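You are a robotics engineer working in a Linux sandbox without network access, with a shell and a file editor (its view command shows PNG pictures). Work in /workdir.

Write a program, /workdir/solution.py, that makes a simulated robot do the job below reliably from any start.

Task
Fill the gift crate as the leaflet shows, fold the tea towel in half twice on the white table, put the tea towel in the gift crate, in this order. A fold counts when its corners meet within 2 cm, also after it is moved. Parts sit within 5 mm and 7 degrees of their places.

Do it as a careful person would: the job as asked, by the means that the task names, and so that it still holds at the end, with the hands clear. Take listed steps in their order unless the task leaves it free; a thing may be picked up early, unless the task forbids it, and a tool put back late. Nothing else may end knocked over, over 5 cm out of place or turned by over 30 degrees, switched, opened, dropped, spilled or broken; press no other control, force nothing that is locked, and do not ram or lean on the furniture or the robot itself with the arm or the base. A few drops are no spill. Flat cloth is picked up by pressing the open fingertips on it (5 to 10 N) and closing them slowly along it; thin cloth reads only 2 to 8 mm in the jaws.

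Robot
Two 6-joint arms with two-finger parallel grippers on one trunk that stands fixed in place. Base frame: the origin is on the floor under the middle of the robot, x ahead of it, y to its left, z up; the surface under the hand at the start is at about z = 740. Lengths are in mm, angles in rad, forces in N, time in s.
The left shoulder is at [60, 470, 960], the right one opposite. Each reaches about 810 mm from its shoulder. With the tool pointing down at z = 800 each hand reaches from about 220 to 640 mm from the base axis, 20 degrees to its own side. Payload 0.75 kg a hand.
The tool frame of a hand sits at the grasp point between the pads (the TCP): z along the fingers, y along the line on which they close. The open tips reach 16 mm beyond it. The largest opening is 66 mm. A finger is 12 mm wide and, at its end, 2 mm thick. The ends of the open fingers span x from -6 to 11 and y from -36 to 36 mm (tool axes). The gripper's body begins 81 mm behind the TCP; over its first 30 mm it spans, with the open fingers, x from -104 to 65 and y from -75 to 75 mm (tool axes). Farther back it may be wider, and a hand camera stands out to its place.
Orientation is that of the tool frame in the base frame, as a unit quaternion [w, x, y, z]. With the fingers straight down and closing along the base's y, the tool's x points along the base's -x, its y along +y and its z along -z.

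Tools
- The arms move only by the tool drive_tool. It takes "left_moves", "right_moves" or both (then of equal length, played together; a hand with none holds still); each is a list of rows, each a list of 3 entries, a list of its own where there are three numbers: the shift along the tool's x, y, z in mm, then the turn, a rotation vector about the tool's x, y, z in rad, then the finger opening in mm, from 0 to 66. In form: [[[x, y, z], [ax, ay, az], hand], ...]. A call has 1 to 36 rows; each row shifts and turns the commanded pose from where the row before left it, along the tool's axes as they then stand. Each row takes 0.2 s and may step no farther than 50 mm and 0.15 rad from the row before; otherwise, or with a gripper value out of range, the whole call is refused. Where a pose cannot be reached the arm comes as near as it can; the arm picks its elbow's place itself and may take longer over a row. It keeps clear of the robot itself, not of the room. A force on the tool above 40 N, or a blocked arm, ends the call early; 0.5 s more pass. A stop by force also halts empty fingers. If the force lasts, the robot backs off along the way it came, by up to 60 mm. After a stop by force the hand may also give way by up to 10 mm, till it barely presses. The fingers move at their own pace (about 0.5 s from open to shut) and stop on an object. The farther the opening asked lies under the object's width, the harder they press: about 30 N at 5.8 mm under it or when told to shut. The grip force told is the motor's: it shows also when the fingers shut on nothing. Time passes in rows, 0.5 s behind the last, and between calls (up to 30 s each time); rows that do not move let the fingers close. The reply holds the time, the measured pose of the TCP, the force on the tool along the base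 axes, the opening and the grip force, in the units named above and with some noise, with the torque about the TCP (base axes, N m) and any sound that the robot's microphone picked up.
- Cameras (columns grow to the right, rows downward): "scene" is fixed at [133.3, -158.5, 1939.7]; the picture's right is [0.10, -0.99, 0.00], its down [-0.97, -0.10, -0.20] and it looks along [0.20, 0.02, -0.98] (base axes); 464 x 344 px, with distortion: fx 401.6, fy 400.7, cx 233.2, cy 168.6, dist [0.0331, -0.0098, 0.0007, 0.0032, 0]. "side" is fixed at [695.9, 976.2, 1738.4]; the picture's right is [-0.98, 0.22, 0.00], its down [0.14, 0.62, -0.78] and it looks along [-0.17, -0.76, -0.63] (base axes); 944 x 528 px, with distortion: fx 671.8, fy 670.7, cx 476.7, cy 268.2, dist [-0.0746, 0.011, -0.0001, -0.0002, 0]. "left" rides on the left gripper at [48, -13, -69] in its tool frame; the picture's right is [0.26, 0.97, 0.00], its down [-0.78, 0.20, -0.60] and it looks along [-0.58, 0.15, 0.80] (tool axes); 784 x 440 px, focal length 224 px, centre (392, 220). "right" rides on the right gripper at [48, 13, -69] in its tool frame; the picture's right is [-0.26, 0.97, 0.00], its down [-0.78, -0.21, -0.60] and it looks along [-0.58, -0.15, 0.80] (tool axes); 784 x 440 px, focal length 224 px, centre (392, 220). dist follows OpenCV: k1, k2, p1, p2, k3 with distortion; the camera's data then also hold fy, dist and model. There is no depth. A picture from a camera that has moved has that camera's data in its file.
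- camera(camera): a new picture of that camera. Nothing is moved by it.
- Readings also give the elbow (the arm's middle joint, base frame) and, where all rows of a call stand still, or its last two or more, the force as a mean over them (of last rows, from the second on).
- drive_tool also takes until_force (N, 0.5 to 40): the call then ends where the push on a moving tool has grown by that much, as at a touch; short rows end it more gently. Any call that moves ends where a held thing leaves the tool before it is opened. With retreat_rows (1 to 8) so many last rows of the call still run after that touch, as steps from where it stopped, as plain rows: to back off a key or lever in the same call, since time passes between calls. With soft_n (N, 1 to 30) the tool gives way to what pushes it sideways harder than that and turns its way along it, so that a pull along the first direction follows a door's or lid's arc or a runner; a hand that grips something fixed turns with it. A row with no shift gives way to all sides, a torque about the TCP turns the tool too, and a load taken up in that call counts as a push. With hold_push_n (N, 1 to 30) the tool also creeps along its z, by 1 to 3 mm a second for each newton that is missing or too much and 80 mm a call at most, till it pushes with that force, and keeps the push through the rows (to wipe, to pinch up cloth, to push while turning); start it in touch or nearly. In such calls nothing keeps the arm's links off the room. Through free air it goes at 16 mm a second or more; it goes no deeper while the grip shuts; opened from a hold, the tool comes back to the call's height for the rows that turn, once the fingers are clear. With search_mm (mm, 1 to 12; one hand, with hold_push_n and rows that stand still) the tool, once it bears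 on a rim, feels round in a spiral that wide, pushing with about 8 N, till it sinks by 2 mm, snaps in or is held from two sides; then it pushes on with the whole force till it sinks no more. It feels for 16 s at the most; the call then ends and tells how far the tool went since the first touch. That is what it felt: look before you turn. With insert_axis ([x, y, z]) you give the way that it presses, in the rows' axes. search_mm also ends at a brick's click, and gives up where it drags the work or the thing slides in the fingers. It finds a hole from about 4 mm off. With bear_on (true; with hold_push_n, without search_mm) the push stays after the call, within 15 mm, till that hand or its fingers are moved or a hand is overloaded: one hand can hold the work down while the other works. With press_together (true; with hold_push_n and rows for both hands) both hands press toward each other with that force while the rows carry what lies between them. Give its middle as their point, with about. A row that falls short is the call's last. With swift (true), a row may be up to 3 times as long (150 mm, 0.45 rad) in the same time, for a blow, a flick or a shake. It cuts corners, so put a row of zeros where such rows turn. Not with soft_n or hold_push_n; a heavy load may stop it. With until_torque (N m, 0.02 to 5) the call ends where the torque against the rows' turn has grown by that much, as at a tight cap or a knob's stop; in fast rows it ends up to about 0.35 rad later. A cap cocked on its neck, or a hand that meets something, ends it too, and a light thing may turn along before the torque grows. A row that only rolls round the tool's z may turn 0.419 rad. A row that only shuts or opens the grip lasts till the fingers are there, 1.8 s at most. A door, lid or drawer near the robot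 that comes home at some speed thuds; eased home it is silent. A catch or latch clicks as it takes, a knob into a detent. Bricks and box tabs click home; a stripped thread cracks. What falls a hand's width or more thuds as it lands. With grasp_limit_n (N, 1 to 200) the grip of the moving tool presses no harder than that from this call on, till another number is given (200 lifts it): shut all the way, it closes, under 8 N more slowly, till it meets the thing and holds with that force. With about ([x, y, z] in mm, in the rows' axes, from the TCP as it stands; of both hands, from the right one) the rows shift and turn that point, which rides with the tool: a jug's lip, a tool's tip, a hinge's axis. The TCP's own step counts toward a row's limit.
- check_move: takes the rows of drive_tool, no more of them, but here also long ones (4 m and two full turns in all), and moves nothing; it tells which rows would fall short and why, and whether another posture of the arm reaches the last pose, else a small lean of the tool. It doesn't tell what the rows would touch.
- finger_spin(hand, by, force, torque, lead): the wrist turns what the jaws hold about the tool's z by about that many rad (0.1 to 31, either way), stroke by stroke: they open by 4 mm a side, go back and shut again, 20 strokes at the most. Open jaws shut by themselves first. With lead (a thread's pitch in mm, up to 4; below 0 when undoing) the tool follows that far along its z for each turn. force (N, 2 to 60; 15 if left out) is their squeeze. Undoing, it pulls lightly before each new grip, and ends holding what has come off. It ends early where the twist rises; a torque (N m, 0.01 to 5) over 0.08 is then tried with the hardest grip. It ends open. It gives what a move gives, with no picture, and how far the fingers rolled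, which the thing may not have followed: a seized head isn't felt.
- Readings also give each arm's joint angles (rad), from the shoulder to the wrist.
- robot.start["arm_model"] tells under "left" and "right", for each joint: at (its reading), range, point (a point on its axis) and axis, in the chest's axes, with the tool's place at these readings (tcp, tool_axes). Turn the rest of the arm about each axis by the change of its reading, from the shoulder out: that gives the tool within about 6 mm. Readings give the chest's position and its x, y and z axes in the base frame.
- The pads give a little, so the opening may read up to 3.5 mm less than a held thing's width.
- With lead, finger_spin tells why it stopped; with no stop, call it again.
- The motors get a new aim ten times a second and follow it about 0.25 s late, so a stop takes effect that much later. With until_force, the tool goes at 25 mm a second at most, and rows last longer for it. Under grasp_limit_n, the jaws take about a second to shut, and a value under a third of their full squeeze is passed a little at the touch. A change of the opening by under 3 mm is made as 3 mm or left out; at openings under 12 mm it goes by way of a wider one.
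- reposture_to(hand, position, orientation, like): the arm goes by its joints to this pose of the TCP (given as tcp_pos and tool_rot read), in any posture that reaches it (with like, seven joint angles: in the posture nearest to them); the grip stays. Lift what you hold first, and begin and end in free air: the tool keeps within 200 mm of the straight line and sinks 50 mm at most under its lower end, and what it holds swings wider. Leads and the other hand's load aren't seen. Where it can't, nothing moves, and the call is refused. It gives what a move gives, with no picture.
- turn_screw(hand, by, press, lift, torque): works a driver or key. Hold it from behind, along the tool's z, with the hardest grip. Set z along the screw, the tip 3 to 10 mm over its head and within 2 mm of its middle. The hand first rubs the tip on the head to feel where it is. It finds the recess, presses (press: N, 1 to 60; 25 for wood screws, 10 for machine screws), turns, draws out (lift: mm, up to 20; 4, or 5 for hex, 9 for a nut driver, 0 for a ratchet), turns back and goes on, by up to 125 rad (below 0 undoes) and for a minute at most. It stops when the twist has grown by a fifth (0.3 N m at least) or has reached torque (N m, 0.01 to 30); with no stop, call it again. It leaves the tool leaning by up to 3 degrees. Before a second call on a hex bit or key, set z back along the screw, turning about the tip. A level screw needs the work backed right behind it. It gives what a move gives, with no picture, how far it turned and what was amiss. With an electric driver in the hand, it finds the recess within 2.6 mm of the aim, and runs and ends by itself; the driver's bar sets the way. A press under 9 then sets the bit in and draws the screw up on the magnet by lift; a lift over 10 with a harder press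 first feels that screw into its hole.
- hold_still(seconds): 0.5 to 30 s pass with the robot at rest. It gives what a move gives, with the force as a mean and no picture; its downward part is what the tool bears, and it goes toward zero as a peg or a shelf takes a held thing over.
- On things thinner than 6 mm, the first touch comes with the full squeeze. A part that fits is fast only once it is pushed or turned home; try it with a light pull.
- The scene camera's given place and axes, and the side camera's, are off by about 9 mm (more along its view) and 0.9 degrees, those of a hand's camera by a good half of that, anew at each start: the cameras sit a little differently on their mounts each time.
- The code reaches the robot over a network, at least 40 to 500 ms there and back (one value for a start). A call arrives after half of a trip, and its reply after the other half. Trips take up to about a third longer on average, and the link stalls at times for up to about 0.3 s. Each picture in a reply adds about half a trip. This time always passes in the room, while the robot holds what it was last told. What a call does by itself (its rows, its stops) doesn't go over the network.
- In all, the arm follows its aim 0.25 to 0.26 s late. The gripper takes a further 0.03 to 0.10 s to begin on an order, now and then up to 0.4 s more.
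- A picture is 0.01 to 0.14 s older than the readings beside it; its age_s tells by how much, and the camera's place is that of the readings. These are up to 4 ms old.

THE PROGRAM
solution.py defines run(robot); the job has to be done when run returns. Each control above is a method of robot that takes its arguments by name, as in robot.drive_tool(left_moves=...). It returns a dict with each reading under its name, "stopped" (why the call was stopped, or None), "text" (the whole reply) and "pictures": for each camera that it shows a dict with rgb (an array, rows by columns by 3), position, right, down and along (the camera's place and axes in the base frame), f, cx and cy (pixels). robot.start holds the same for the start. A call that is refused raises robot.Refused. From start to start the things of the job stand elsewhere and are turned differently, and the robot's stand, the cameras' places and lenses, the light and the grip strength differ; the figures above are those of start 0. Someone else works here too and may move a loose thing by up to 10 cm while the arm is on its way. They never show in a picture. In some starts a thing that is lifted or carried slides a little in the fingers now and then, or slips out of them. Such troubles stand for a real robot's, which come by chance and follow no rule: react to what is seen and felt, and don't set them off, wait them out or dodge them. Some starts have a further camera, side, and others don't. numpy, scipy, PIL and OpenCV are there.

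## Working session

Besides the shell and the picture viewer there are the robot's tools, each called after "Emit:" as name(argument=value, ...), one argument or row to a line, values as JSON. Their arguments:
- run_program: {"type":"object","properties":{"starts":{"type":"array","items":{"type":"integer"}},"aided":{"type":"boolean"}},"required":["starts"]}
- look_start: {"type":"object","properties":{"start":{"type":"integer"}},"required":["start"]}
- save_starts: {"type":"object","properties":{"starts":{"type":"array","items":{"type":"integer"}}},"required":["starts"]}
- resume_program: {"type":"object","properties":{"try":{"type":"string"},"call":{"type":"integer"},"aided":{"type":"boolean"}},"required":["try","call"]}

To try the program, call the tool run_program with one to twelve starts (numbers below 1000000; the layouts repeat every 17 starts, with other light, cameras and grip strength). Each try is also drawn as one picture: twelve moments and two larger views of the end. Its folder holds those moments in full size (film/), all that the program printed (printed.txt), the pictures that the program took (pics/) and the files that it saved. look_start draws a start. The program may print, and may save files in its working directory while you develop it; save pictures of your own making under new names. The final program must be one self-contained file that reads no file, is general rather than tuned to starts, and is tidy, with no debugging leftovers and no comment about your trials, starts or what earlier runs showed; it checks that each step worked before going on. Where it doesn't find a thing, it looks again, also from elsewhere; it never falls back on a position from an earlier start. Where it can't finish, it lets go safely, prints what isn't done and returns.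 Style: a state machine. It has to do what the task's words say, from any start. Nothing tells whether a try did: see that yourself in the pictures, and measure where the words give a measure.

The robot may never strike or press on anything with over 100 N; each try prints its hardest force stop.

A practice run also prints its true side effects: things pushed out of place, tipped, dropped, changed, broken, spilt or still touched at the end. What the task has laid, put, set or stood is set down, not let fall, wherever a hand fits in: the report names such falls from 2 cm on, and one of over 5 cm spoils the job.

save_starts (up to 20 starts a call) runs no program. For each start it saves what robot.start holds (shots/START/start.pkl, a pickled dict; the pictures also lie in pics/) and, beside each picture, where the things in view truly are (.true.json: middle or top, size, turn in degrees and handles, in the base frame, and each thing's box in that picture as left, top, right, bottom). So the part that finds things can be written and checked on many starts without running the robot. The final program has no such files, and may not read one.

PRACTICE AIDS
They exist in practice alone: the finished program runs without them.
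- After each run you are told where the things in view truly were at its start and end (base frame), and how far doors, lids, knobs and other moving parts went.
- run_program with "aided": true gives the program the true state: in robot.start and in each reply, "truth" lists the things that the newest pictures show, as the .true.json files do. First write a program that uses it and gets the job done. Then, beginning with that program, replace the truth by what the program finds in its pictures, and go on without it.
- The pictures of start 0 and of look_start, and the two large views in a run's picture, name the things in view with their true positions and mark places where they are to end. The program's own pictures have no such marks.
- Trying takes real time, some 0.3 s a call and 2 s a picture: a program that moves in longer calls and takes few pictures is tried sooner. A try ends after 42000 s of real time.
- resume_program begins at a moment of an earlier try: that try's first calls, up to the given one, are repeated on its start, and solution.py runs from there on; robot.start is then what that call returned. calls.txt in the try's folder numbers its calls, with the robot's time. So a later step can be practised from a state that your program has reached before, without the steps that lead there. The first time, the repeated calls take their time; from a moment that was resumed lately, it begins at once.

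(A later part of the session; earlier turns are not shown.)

```bash
cd /workdir && wc -l src/* && ls exp tmp | head -150
```

```text
   178 src/a_geom.py
   240 src/b_view.py
   217 src/c_arm.py
   210 src/d_rig.py
   247 src/e_models.py
   220 src/f_plan.py
   273 src/g_bench.py
   500 src/h_fill.py
   736 src/i_towel.py
   106 src/j_job.py
  2927 total
exp:
aid.py
cm.py
core0.py
crate0.py
dev.py
e1.py
e2.py
e3.py
e4.py
e5.py
e6.py
full.py
logger.py
nt.py
p1.py
p2.py
p3.py
q1.py
q2.py
q3.py
q4.py
q5.py
q6.py
q7.py
r1.py
res.py
res1.py
s1.py
t1.py
t2.py
v1.py
v2.py
w1.py

tmp:
a.png
b.png
c1.py
cal.pkl
cm.py
crop.py
cs.py
d1.py
d2.py
dh.py
dim.py
dry.txt
e.py
f1.py
f1.txt
f2.py
f2.txt
f3.py
f4.py
fake.py
fake3.py
fc.py
fing.pkl
fits.pkl
fits2.pkl
fs.sh
hang.py
hs.py
i_towel_022.py
i_towel_023.py
i_towel_027.py
i_towel_038.py
i_towel_039.py
i_towel_046.py
i_towel_old.py
jr.py
lay.pkl
leaf.pkl
lg.py
ly.py
m1.py
m2.py
m3.py
o.txt
o1.txt
o2.txt
p1.py
pick.py
pl2.py
plan.py
plans.py
r16.py
sc.py
se.py
sh.py
smoke.py
sol_dry.py
src_044
src_048
src_049
src_050
src_050b
src_051
st.py
sz.py
t.py
t1.py
t2.py
th.py
tipv.py
top.py
tr.py
turn.py
tv.py
w2.py
wf.py
```

```bash
cd /workdir && cat src/i_towel.py
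```

```text
# --------------------------------------------------------------------------
# The tea towel. It is lifted by its corners so that its own weight straightens it.
# --------------------------------------------------------------------------

TOWEL_WIDTH, TOWEL_LENGTH = 300.0, 420.0
DIAGONAL = math.hypot(TOWEL_WIDTH, TOWEL_LENGTH)
NIP = vec(8, 0, 16.5)  # where the fingertips hold cloth, in the tool frame
AJAR = 36.0  # the usual opening before a pinch
CLOTH = 1.1  # the least opening that cloth gives

Corner = collections.namedtuple("Corner", "tip inward blunt", defaults=[0.0])
# The fingers meet at `point`. One of them may stand there from the start, while the other begins
# in the direction `away` from it, and `drop` lower: on the bare table, to push several layers up.
Pinch = collections.namedtuple("Pinch", "point yaws opening away drop thickest", defaults=[vec(0, 0, 0), 0.0, OPEN])
# Pinches of the left and the right hand, given along the two edges of a corner.
FLAT_PINCHES = Pinch(vec(21, 45, 0), [0], AJAR, -EY), Pinch(vec(45, 21, 0), [math.pi / 2], AJAR, -EX)
DOUBLE_PINCHES = Pinch(vec(28, 40, 0), [0], 52, -EY, 1.6, 5.5), Pinch(vec(40, 30, 0), [math.pi / 2], 52, -EX, 1.6, 6.5)
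FOURFOLD_BITE = 48.0


def tips(arm):
    return apply(arm.pose, NIP)


def tips_at(point, R):
    return pose(point - R @ NIP, R)


def opened(T, pinch, opening):
    """The pose of a hand at an opening, if its fingers meet at T."""
    away, point = np.sign(T[:3, 1] @ pinch.away) * T[:3, 1], apply(T, NIP)
    roll = rot(pinch.drop / max(opening, 18) * np.cross(UP, away))
    return tips_at(point + roll @ away * max(opening, 4) / 2, roll @ T[:3, :3])


def slanted(T, away):
    """The pose from which a corner that dangles from the fingers comes down on T pointing `away`."""
    return tips_at(apply(T, NIP) + 7 * away + 8 * UP, rot(0.5 * np.cross(away, UP)) @ T[:3, :3])


def push(arm, T, force, slide):
    """How far beyond T to send a soft arm, so that it presses straight down while it slides.

    It is softer the farther it reaches, and digs in when it slides outward.
    """
    back = at_height(arm.shoulder - T[:3, 3], 0)
    depth = force * (norm(back) / 480) ** 2 * (1 + 0.5 * unit(back) @ slide / max(norm(slide), 1))
    return max(depth, 3) * (0.57 * unit(back) - UP)


def mirrored(pinch):
    """The same pinch of a corner that lies the other side up."""
    return pinch._replace(point=pinch.point[[1, 0, 2]], yaws=np.subtract(math.pi / 2, pinch.yaws), away=pinch.away[[1, 0, 2]])


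def at_corner(corner, pinch):
    yaw = heading(corner.inward) - math.pi / 4
    return pinch._replace(point=apply(level(corner.tip, yaw), pinch.point), yaws=np.add(pinch.yaws, yaw),
                          away=rot(yaw * UP) @ pinch.away)


def crossing(lines):
    """The point nearest to some lines, each given by two points, and how far the farthest passes from it."""
    across = [np.eye(3) - np.outer(unit(b - a), unit(b - a)) for a, b in lines]
    point = np.linalg.lstsq(sum(across), sum(M @ a for M, (a, _) in zip(across, lines)), rcond=None)[0]
    return point, max(norm(M @ (point - a)) for M, (a, _) in zip(across, lines))


def corner_of(points, outward):
    """The corner of a patch that lies farthest in a direction: the tightest right angle around it."""
    tip = points[(points @ outward).argmax()]
    close = points[np.linalg.norm(points - tip, axis=1) < 60] - tip
    wedges = []
    for angle in heading(-close.mean(0)) + np.linspace(-0.5, 0.5, 41):
        normals = np.array([toward(angle - math.pi / 4), toward(angle + math.pi / 4)])
        apex = (close @ normals.T).max(0) @ normals
        wedges.append((norm(apex) + 5 * norm(toward(angle) + unit(close.mean(0))), apex, -toward(angle)))
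    _, apex, inward = cheapest(wedges)
    return Corner(at_height(tip + apex * min(1, 6 / (norm(apex) + 1e-6)), TABLE), inward, norm(apex))


def squared(left, right):
    """The two corners of an edge, each pointing as that edge demands."""
    along = unit(left.tip - right.tip)
    across = np.cross(along, UP) * np.sign(left.inward[0] + right.inward[0])
    return [corner._replace(inward=unit(across - side * along)) for corner, side in ((left, 1), (right, -1))]


def edge(middle, width, facing=1):
    """The left and right corner of an edge that faces the robot, or with `facing` -1 away from it."""
    return [Corner(middle + side * width / 2 * EY, unit((facing, -side, 0))) for side in (1, -1)]


def lie_flat(corners):
    """Whether the corners of a short edge are sharp and as far apart as they should be."""
    return abs(norm(corners[0].tip - corners[1].tip) - TOWEL_WIDTH) < 22 and max(corner.blunt for corner in corners) < 19


def glide(paths, goals, step):
    """Extend paths in step with each other: the fingertips go straight while the wrists turn evenly."""
    rows = math.ceil(max(norm(gap(path.end, goals[path.arm]) * (1, 1, 1, 150, 150, 150)) for path in paths) / step + 0.01)
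    return [path.glide(goals[path.arm], NIP, rows) for path in paths]


class Hands:
    """The two hands as they deal with cloth."""

    def __init__(self, bench):
        self.bench = bench
        self.left, self.right = bench.arms
        self.yaws = {}  # for each hand that holds the towel, how it is turned

    def obstacles(self):
        return [(ROOM, pose(-20 * UP)), (STAND, pose())] + self.bench.things()

    def hold_poses(self, arm, point, yaw, before, steady=None):
        """(cost, pose) for the ways to hold the fingertips at a point, if need be with a `steady` lean."""
        way = heading(point - arm.shoulder)
        for lean, to, turn in itertools.product(np.arange(0, 1.45, 0.12), (way, way - 0.5, way + 0.5, yaw), (0, -0.4, 0.4)):
            T = tips_at(point, downward(yaw + turn, lean, to))
            tilt = abs(lean - 0.35) if steady is None else 8 * norm(T[:3, 2] - downward(yaw, steady)[:, 2])
            yield arm.strain(T) + tilt + 5 * abs(turn) + 2 * norm(gap(before, T)[3:]), T

    def pinch_poses(self, arm, pinch):
        """(cost, pose) for the ways to have the fingertips meet on the table, best at one of the pinch's yaws."""
        layers = max(pinch.drop, 0)
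        for yaw, turn, lean in itertools.product(pinch.yaws, np.arange(-3, 4) * 0.2, np.arange(-0.36, 1, 0.12)):
            T = tips_at(pinch.point + (2 + layers / 2 + max(3 * lean, -9 * lean)) * UP, downward(yaw + turn, lean))
            above = shifted(opened(T, pinch, pinch.opening), 50 * UP)
            yield arm.strain(T) + arm.strain(above) / 3 + abs(lean - 0.4) + (layers + 3 * (lean < 0.1)) * abs(lean - 0.12) + 8 * turn ** 2, T

    def choose(self, offers, before=None, opening=AJAR):
        """One pose from each arm's offers: the cheapest that keep clear of the room and of the other hand.

        The hands also keep clear of each other on their way from the poses `before`.
        """
        shape = hand(opening)
        obstacles = self.obstacles() + [(shape, shifted(arm.pose, -sink * UP))
                                        for arm in self.bench.arms if arm not in offers for sink in (0, 30, 60)]
        ranked = [sorted((option for option in offer if option[0] < math.inf), key=lambda option: option[0])
                  for offer in offers.values()]
        clear = [itertools.islice((option for option in options if clearance(shape, option[1], obstacles, 13) > 12), 40)
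                 for options in ranked]

        def apart(poses, share=0.0):
            first, *others = [nudged(T, share * gap(T, earlier)) for T, earlier in zip(poses, before or poses)]
            return clearance(shape, first, [(shape, T) for T in others])
        for choice in sorted(itertools.product(*clear), key=lambda choice: sum(cost for cost, _ in choice)):
            poses = [T for _, T in choice]
            if apart(poses) > 24 and min(apart(poses, 0.35), apart(poses, 0.65)) > 12:
                return dict(zip(offers, poses))
        raise Trouble("the hands cannot get there")

    def play(self, *paths):
        """Cloth that shifts in the fingers may stop a call, so go on for as long as they still feel it."""
        for _ in range(8):
            stopped = self.bench.run(*paths)
            if any(arm.width < CLOTH for arm in self.yaws):
                raise Trouble("it has left the fingers")
            if not stopped:
                return
            if "left the tool" not in stopped:
                break
        raise Trouble(stopped)

    def draw(self, *stops, step=28.0, rest=0, steady=None):
        """Take the hands that hold the towel through stops, each a point for every such hand, the left first."""
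        paths = [Path(arm) for arm in self.bench.arms if arm in self.yaws]
        for points in stops:
            begins = [apply(path.end, NIP) for path in paths]
            turns = [wrap(self.yaws[path.arm] + path.arm.outward * 0.7) - wrap(tool_yaw(path.end) + path.arm.outward * 0.7)
                     for path in paths]
            legs = math.ceil(max(*map(norm, np.subtract(points, begins) / 150), *map(abs, turns)) + 0.01)
            for left in np.linspace(1, 0, legs + 1)[1:]:
                offers = {path.arm: self.hold_poses(path.arm, point + left * (begin - point),
                                                    self.yaws[path.arm] - left * turn, path.end, steady)
                          for path, point, begin, turn in zip(paths, points, begins, turns)}
                glide(paths, self.choose(offers, [path.end for path in paths]), step)
        self.play(*(path.wait(rest) for path in paths))
        dbg('  drew', [path.arm.width for path in paths], *[tips(path.arm).round() for path in paths], '|', *own())  # DEV

    def aim(self, pinches):
        """For each arm, the pose at which its fingers meet in a pinch."""
        goals = self.choose({arm: self.pinch_poses(arm, pinch) for arm, pinch in pinches.items()})
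        dbg('  aim', *[(arm.side, apply(T, NIP).round(), round(tool_yaw(T) / DEG), round(math.acos(-T[2, 2]) / DEG)) for arm, T in goals.items()])  # DEV
        return goals

    def hover(self, poses, height=20.0, step=16.0):
        self.play(*glide([Path(arm) for arm in poses], {arm: shifted(T, height * UP) for arm, T in poses.items()}, step))

    def pressing(self, steps, force, approaches=None):
        """Come close to the cloth. Gives paths that press the fingertips on it and go through (pose, opening) steps."""
        self.hover({arm: stops[0][0] for arm, stops in steps.items()} | (approaches or {}))
        self.bench.settle(*steps, tries=1)
        paths = []
        for arm, stops in steps.items():
            poses = [T for T, _ in stops]
            pushes = [push(arm, T, force, slide) for T, slide in zip(poses, np.gradient([apply(T, NIP) for T in poses], axis=0))]
            paths.append(Path(arm).line(poses[0], 5).by(pushes[0], 5))
            for i, (T, opening) in enumerate(stops[1:], 1):
                paths[-1].open(opening).add(shifted(T, pushes[i] - i / len(stops) * UP))
        return paths

    def pinch(self, pinches, force=9.0):
        """Pinch the cloth up. The hands that catch it are noted in `yaws`."""
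        goals = self.aim(pinches)
        steps = {arm: [(opened(goals[arm], pinch, opening), opening) for opening in (*np.arange(pinch.opening, 13, -4), 0)]
                 for arm, pinch in pinches.items()}
        for arm, ((T, opening), *_) in reversed(steps.items()):
            self.bench.go(arm, shifted(T, 55 * UP), opening)
        paths = self.pressing(steps, force)
        with contextlib.suppress(Trouble):  # thick cloth may push back too hard
            self.play(*paths)
        dbg('  pressed', *[(arm.width, arm.grasp, (tips(arm) - apply(T, NIP)).round(), round(arm.force[2])) for arm, T in goals.items()], *own())  # DEV
        # Fingers that the table has held back shut fully only on a new order.
        self.play(*(Path(arm).open(0).line(T, 10).open(4).wait(1).open(0).wait(1) for arm, T in goals.items()))
        for roll in (0.3, -0.3, 0.45):  # a crease that stands across the jaws props them open until it is tipped over
            propped = {arm: T for arm, T in goals.items() if arm.width > pinches[arm].thickest}
            if propped: [self.bench.look(arm) for arm in propped]; dbg('  propped', roll, [arm.width for arm in goals])  # DEV
            self.play(*(Path(arm).open(arm.width + 10).wait(1).line(tips_at(apply(T, NIP) + UP, T[:3, :3] @ rot(roll * EX)), 20)
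                        .open(0).wait(1).line(T, 20) for arm, T in propped.items()))
        self.play(*(Path(arm).by(30 * UP, 10) for arm in goals))
        self.yaws.update({arm: tool_yaw(T) for arm, T in goals.items() if arm.width > CLOTH})
        [self.bench.look(arm) for arm in goals]; dbg('  lifted', [arm.width for arm in goals], *own())  # DEV

    def unpinch(self, pinches, dangling=False):
        """Set the cloth down and open the fingers: the inner one holds it, the outer one brushes the pinch flat."""
        goals = {arm: shifted(T, UP) for arm, T in self.aim(pinches).items()}
        approaches = {arm: slanted(T, pinches[arm].away) for arm, T in goals.items() if dangling}
        paths = self.pressing({arm: [(opened(goals[arm], pinch._replace(drop=-1), opening), opening)
                                     for opening in (0, *np.arange(14, pinch.opening + 4, 5))]
                               for arm, pinch in pinches.items()}, 3.0,
                              {arm: T for arm, T in approaches.items() if arm.strain(shifted(T, 20 * UP)) < math.inf})
        self.yaws = {}
        self.play(*paths)
        [self.bench.look(arm) for arm in goals]; dbg('  opened', *[g6(gap(arm.goal, arm.pose)) for arm in goals], *own(), gaps())  # DEV
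        self.play(*(Path(arm).by(24 * UP, 8).by(-50 * arm.goal[:3, 2], 25) for arm in goals))
        [self.bench.look(arm) for arm in goals]  # DEV

    def release(self, *arms):
        self.yaws = {arm: yaw for arm, yaw in self.yaws.items() if arm not in arms}
        away = {arm: unit(UP - 2 * arm.goal[:3, 2]) for arm in arms}
        self.play(*(Path(arm).open(AJAR).wait(1).by(24 * away[arm], 8).by(45 * away[arm], 25) for arm in arms))

    def pat(self, walks):
        """Chase the slack out of the cloth: each hand presses its shut fingertips on some points in turn."""
        paths = []
        for arm, points in walks.items():
            poses = [tips_at(point + 4 * UP, arm.goal[:3, :3]) for point in points]
            paths.append(Path(arm).open(0).wait(2).line(pose(at_height(poses[0][:3, 3], arm.goal[2, 3]), arm.goal[:3, :3]), rows=4))
            paths[-1].line(shifted(poses[0], 10 * UP), rows=4)
            for T in poses:
                paths[-1].add(shifted(T, 10 * UP)).add(shifted(T, push(arm, T, 4, 0 * UP))).wait(1).add(shifted(T, 12 * UP))
        self.play(*(path.by(45 * UP, 15) for path in paths))
        [self.bench.look(arm) for arm in walks]; dbg('  patted', *[arm.width for arm in walks], *own(), stack())  # DEV

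    def shove(self, places, spots):
        """Slide the flat towel through some places, with each hand's fingertips pressed on a spot of it."""
< truncated lines 261-473 >
...t), self.abreast(far, y, height), step=22)
        for _ in range(3):
            view = self.bench.look()
            lack = self.site[0] - np.percentile(self.patch(view)[:, 0], 0.2)
            dbg('  laid', far, height, lack)  # DEV
            if lack < 20 or height > hanging - 70:
                break
            height += min(lack, 45)
            self.draw(self.abreast(far, y, height), step=15)
        return view

    def find_end(self, view):
        """Find the corners of the end that trails over the table. Tells whether they lie flat."""
        x = np.percentile(self.patch(view)[:, 0], 3)
        seen = [self.corner_in(view, corner) for corner in edge(vec(x, *self.site[1:]), TOWEL_WIDTH)]
        (left, left_clear), (right, right_clear) = seen
        if left_clear and not right_clear:
            right = Corner(left.tip + TOWEL_WIDTH * toward(heading(left.inward) - math.pi / 4), EX)
        elif right_clear and not left_clear:
            left = Corner(right.tip + TOWEL_WIDTH * toward(heading(right.inward) + math.pi / 4), EX)
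        self.corners = squared(left, right)
        return lie_flat(self.corners)

    def take_edge(self):
        """Held along its diagonal, the towel trails its other two corners over the table. Pinch the right one."""
        y = self.span / 2 - 130
        points = self.patch(self.lay(y, TOWEL_WIDTH * TOWEL_LENGTH / DIAGONAL))
        inward = unit((1, 0.4, 0))
        peak = Corner(points[(points @ inward).argmin()], inward)
        self.draw([vec(tips(self.left)[0], self.site[1] + 175, TABLE + 45), tips(self.right)])
        self.release(self.left)
        for extra in (0, 6, 12):
            peak = self.find_corner(self.left, Corner(peak.tip, inward), 60)
            yaws = heading(peak.inward) + vec(-135, -45, 45, 135) * DEG
            self.pinch({self.left: Pinch(peak.tip + (33 + extra) * peak.inward, yaws, 34 + extra)})
            if self.left in self.yaws:
                break
        else:
            raise Trouble("the fingers do not catch it")
        self.yaws = {self.left: max(-1.6, self.yaws[self.left] - 0.8), self.right: 0.9}
        self.draw([at_height(tips(arm), TABLE + 200) for arm in self.bench.arms], self.abreast(100, 0, TOWEL_LENGTH - 10, 205))
        self.span = self.stretch(TOWEL_WIDTH - 30) - 10
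        return State.SPREAD if self.span > TOWEL_WIDTH - 85 else self.hang_again()

    def hang_again(self):
        """The towel is twisted or held by a long edge: let it hang from the left hand's corner alone."""
        self.hangs += 1
        if self.hangs > 3:
            raise Trouble("it does not lie flat")
        self.draw(self.abreast(80, 0, TOWEL_LENGTH - 20), step=35)
        self.swaps, self.flips, self.pinches = 0, 0, {}
        return self.pass_to(self.left, 80, 0, 330)

    def pass_to(self, keeper, x, y, height):
        """Raise the hand that keeps the towel, and let the other one go."""
        other, slope = self.bench.other(keeper), self.span / 2.2 * unit((0, 1, keeper.outward))
        self.draw([self.site + (x, y, height) + side * slope for side in (1, -1)], step=35)
        self.release(other)
        self.bench.withdraw(other, vec(0, 120 * other.outward, 40), 40)
        return State.TAKE_DIAGONAL

    def spread(self):
        """Lay the towel's lower end down. Unless all four corners are fit for the fold, take it by that end next."""
        if self.find_end(self.lay(0, TOWEL_LENGTH - 45)) and self.pinches:
            return State.FIRST_FOLD
        left, right = (corner.tip for corner in self.corners)
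        self.flips += 1
        if self.flips > 3 or abs(norm(left - right) - TOWEL_WIDTH + 30) > 70 or (left + right)[0] / 2 > self.site[0] + 120:
            return self.hang_again()
        far = self.farthest(240, 0)
        self.draw(self.abreast(far, 0, 70), self.abreast(far - 35, 0, 22))
        self.release(*self.bench.arms)
        return State.TAKE_END

    def take_corners(self, corners, pinches):
        """Pinch the two corners of an edge, with a wider bite where that fails, and note how they are held."""
        for extra in (0, 3, 6):
            todo = {}
            for arm, corner, pinch in zip(self.bench.arms, corners, pinches):
                if arm not in self.yaws:
                    self.pinches[arm] = pinch._replace(point=pinch.point + extra * (vec(1, 1, 0) - pinch.away), opening=pinch.opening + extra)
                    todo[arm] = at_corner(self.find_corner(arm, corner, 60) if extra else corner, self.pinches[arm])
            self.pinch(todo)
            for arm in todo.keys() & self.yaws.keys():
                self.pinches[arm] = self.pinches[arm]._replace(yaws=self.pinches[arm].yaws + (self.yaws[arm] - todo[arm].yaws))
            if len(self.yaws) == 2:
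                self.span = norm(tips(self.left) - tips(self.right))
                return
        raise Trouble("the fingers do not catch it")

    def meeting(self, corners, short=0.0):
        """The pinches that put the held corners on these, or `short` of them."""
        shift = short * unit(corners[0].inward + corners[1].inward)
        return {arm: at_corner(corner._replace(tip=corner.tip + shift), self.pinches[arm])
                for arm, corner in zip(self.bench.arms, corners)}

    def take_end(self):
        corners = squared(*map(self.find_corner, self.bench.arms, self.corners))
        self.take_corners(corners, FLAT_PINCHES)
        if not lie_flat(corners):
            self.pinches = {}
        self.draw(self.abreast(90, 0, 250), self.abreast(80, 0, TOWEL_LENGTH), step=32)
        return State.SPREAD

    def follow_corners(self):
        """Look with both hands at the corners that lie under them. Gives how far the left one has moved."""
        before = self.corners
        seen = [self.corner_in(self.bench.look(arm), corner, 22) for arm, corner in zip(self.bench.arms, before)]
        self.corners = squared(*(close if clear else rough for (close, clear), rough in zip(seen, before)))
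        return self.corners[0].tip - before[0].tip

    def check_fold(self, size):
        bench = self.bench
        bench.park()
        sides = sorted(cv2.minAreaRect(self.patch(bench.look())[:, :2].astype(np.float32))[1])
        dbg('FOLDED', np.round(sides), *own(), stack()); portrait(self, size[0] < 200)  # DEV
        if abs(np.subtract(sides, size) - 5).max() > 28:
            raise Trouble("the fold is not even")

    def over(self, short, height):
        """Where the hands are on their way to the corners that lie."""
        return [pinch.point + height * UP for pinch in self.meeting(self.corners, short).values()]

    def first_fold(self):
        behind = (tips(self.left) - self.over(0, 0)[0])[0]
        self.draw(self.over(min(behind, 165), 125), self.over(60, 55), step=18)
        self.hover(self.aim(self.meeting(self.corners, 18)), 32)
        self.follow_corners()
        # The cloth gathers between the hands. Some of that is of use on the right, where the second fold evens it out.
        left, right = self.corners
        pinches = self.meeting([left._replace(tip=left.tip + 9 * unit(left.tip - right.tip)), right], -2)
        self.unpinch(pinches, dangling=True)
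        dbg('F1 unpinched', stack())  # DEV
        self.pat({arm: [pinch.point + along * pinch.away for along in (5, 15, 25, 35)] for arm, pinch in pinches.items()})
        self.check_fold((TOWEL_LENGTH / 2, TOWEL_WIDTH))
        return State.TURN_TOWEL

    def placed(self, depth):
        """The pose of the towel's middle, with x pointing from its corners to the last fold."""
        left, right = self.corners
        ahead = unit(left.inward + right.inward)
        return level((left.tip + right.tip + depth * ahead) / 2, heading(ahead))

    def find_edge(self, middle, width, facing):
        return squared(*(self.find_corner(arm, corner, 70) for arm, corner in zip(self.bench.arms, edge(middle, width, facing))))

    def turn_towel(self):
        """Give the folded towel a quarter turn on the table, and take it by its near end."""
        pivot, middle = self.site + 130 * EX, vec(max(self.site[0] - 5, 278) + TOWEL_WIDTH / 2, *self.site[1:])
        places = [self.placed(TOWEL_LENGTH / 2), level(pivot, -0.4), level(pivot, -1.1)]
        for _ in range(3):
            self.shove([*places, level(middle, -1.5)], [vec(-70, 90, 4), vec(70, -90, 4)])
            self.corners = self.find_edge(middle - TOWEL_WIDTH / 2 * EX, TOWEL_LENGTH / 2, 1)
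            places = [self.placed(TOWEL_WIDTH) @ level((0, 0, 0), -math.pi / 2)]
            if min(corner.tip[0] for corner in self.corners) > 255 and abs(heading(places[0][:3, 1])) < 0.25:
                break
        self.take_corners(self.corners, DOUBLE_PINCHES)
        return State.SECOND_FOLD

    def far_corners(self):
        view = self.bench.look()
        middle = vec(np.percentile(self.patch(view)[:, 0], 99), (tips(self.left) + tips(self.right))[1] / 2, TABLE)
        return squared(*(self.corner_in(view, corner, 50)[0] for corner in edge(middle, TOWEL_LENGTH / 2, -1)))

    def second_fold(self):
        """Draw the towel nearer, which shows how much of it the fingers have taken in, and fold it away from the robot."""
        self.draw(self.over(-30, 30), step=12, steady=0.4)
        dbg('F2 low', [round(norm((c.tip - tips(a))[:2])) for a, c in zip(self.bench.arms, self.far_corners())], stack())  # DEV
        self.draw(self.over(-75, 110), step=14, steady=0.4)
        self.corners = self.far_corners()
        for arm, corner in zip(self.bench.arms, self.corners):
            pinch = mirrored(self.pinches[arm])
            bite = np.clip(252 - norm((corner.tip - tips(arm))[:2]), 22, 55)
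            self.pinches[arm] = pinch._replace(point=pinch.point - (bite + pinch.point @ pinch.away) * pinch.away)
            dbg('F2 bite', bite)  # DEV
        self.draw(self.over(110, 105), self.over(48, 58), step=14, steady=0.4)
        self.hover(self.aim(self.meeting(self.corners, 18)), 32)
        self.follow_corners()
        for _ in range(3):  # the lower half may slide ahead as the upper one comes down
            pinches = self.meeting(self.corners, -4)
            goals, ahead = self.aim(pinches), pinches[self.left].away
            self.hover(goals, 32)
            self.hover(goals, 6, 8)
            self.bench.settle(*goals, tries=1)
            slid = self.follow_corners() @ ahead
            dbg('F2 set', slid, *own(), stack())  # DEV
            if slid < 5:
                break
            self.hover(goals, 45)
        else:
            self.hover(goals, 6, 8)
        self.unroll(ahead)
        self.check_fold((TOWEL_WIDTH / 2, TOWEL_LENGTH / 2))
        return State.TAKE_FOLDED

    def unroll(self, ahead):
        """Let go of an edge that is rolled up in the fingers, push the roll over, and pat it flat."""
        arms, self.yaws = self.bench.arms, {}
        self.play(*(Path(arm).open(30).by(13 * ahead, 7).by(24 * ahead + 14 * UP, 9).by(55 * UP, 20) for arm in arms))
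        self.bench.look(self.left); dbg('F2 opened', stack())  # DEV
        for inward, walk in ((25, range(-75, -20, 10)), (12, range(-40, 0, 12))):
            self.pat({arm: [corner.tip + along * ahead + inward * corner.inward for along in walk] for arm, corner in zip(arms, self.corners)})

    def entry(self):
        """The way into the crate, and the towel's length along it if it is to fit."""
        crate = self.bench.crate
        turn = max(QUARTERS, key=lambda turn: -(crate @ turn)[1, 0])
        return (crate @ turn)[:3, 0], (TOWEL_LENGTH if abs(turn[0, 0]) > 0.5 else TOWEL_WIDTH) / 2

    def take_folded(self):
        """Take all four layers at the middle of the folded edge that is to go first."""
        bench, arm = self.bench, self.right
        bench.follow_crate()
        place, (_, length) = self.placed(TOWEL_WIDTH / 2), self.entry()
        self.leading, skew = (place[:3, 1], 0.3) if length > TOWEL_WIDTH / 2 else (place[:3, 0], 0)
        brink = place[:3, 3] + length / 2 * self.leading
        points = bench.towel_points(bench.peek(arm, brink, 200, lean=0.2), near(pose(brink), 60), 1.0, TABLE + 5) - brink
        beyond = points[abs(points @ np.cross(UP, self.leading)) < 25] @ self.leading
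        if len(beyond) < 300 or beyond.max() > 45:
            raise Trouble("it is not where it was")
        brink += np.percentile(beyond, 99) * self.leading
        dbg('  brink', brink.round(), np.percentile(beyond, 99))  # DEV
        away = rot(skew * UP) @ self.leading
        self.pinch({arm: Pinch(brink - FOURFOLD_BITE * self.leading, [heading(away) + math.pi / 2], 64, away, 3.0)})
        if not self.yaws:
            raise Trouble("the fingers do not catch it")
        return State.STOW

    def stow(self):
        """Tow the towel over the table and the crate's rim, so that its layers stay on each other."""
        bench, arm = self.bench, self.right
        way, length = self.entry()
        over_jars = way @ bench.crate[:3, 1] < -0.5
        middle = apply(bench.crate, (14 * over_jars, (Crate.SLOT - 3 - Crate.INNER) / 2, 0))
        height, bar = (Crate.RIM + 23 * over_jars + length / 6) * UP, 0.65 * (length - FOURFOLD_BITE)
        skew, lean = self.yaws[arm] - heading(self.leading), math.acos(-arm.goal[2, 2])

        # The towel follows the hand like a trailer, whose axle is to come in line before the crate.
        ends = [at_height(tips(arm), TABLE) - bar * self.leading, middle - 180 * way]
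        axle = CubicHermiteSpline([0, 1], ends, norm(ends[1] - ends[0]) * np.array([self.leading, way]))
        for share in (0.15, 0.4, 0.7, 1):
            ahead = unit(axle(share, 1))
            self.yaws[arm] = heading(ahead) + skew
            self.draw([axle(share) + bar * ahead + min(1, 0.6 + share) * height], step=14, steady=lean)
            bench.look(arm); dbg('TOW', stack())  # DEV
        end = middle + (length / 2 - FOURFOLD_BITE + 6) * way
        self.draw([end - 14 * way + height], step=12, steady=lean)
        bench.look(arm); dbg('IN', *apply(inv(bench.crate), own()).round(), stack())  # DEV
        self.unpinch({arm: Pinch(end + (Crate.FLOOR + 4) * UP, [self.yaws[arm]], 40, way)})
        dbg('STOWED', *apply(inv(bench.crate), own()).round(), stack()); portrait(self, True, True)  # DEV
        return State.INSPECT

    def rescue_towel(self):
        """Put down what the hands still hold, and begin anew."""
        self.yaws = {arm: yaw for arm, yaw in self.yaws.items() if arm.width > CLOTH}
        for arm in self.bench.arms:
            if arm not in self.yaws:
                self.release(arm)
                self.bench.move(self.bench.aside(arm))
        if self.yaws:
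            apart = 140 if len(self.yaws) > 1 else 1
            self.draw(*(self.abreast(x, -30, z, apart)[:len(self.yaws)] for x, z in ((170, 400), (150, 250), (40, 45))))
            self.release(*self.yaws)
        return State.LIFT_TOWEL
```

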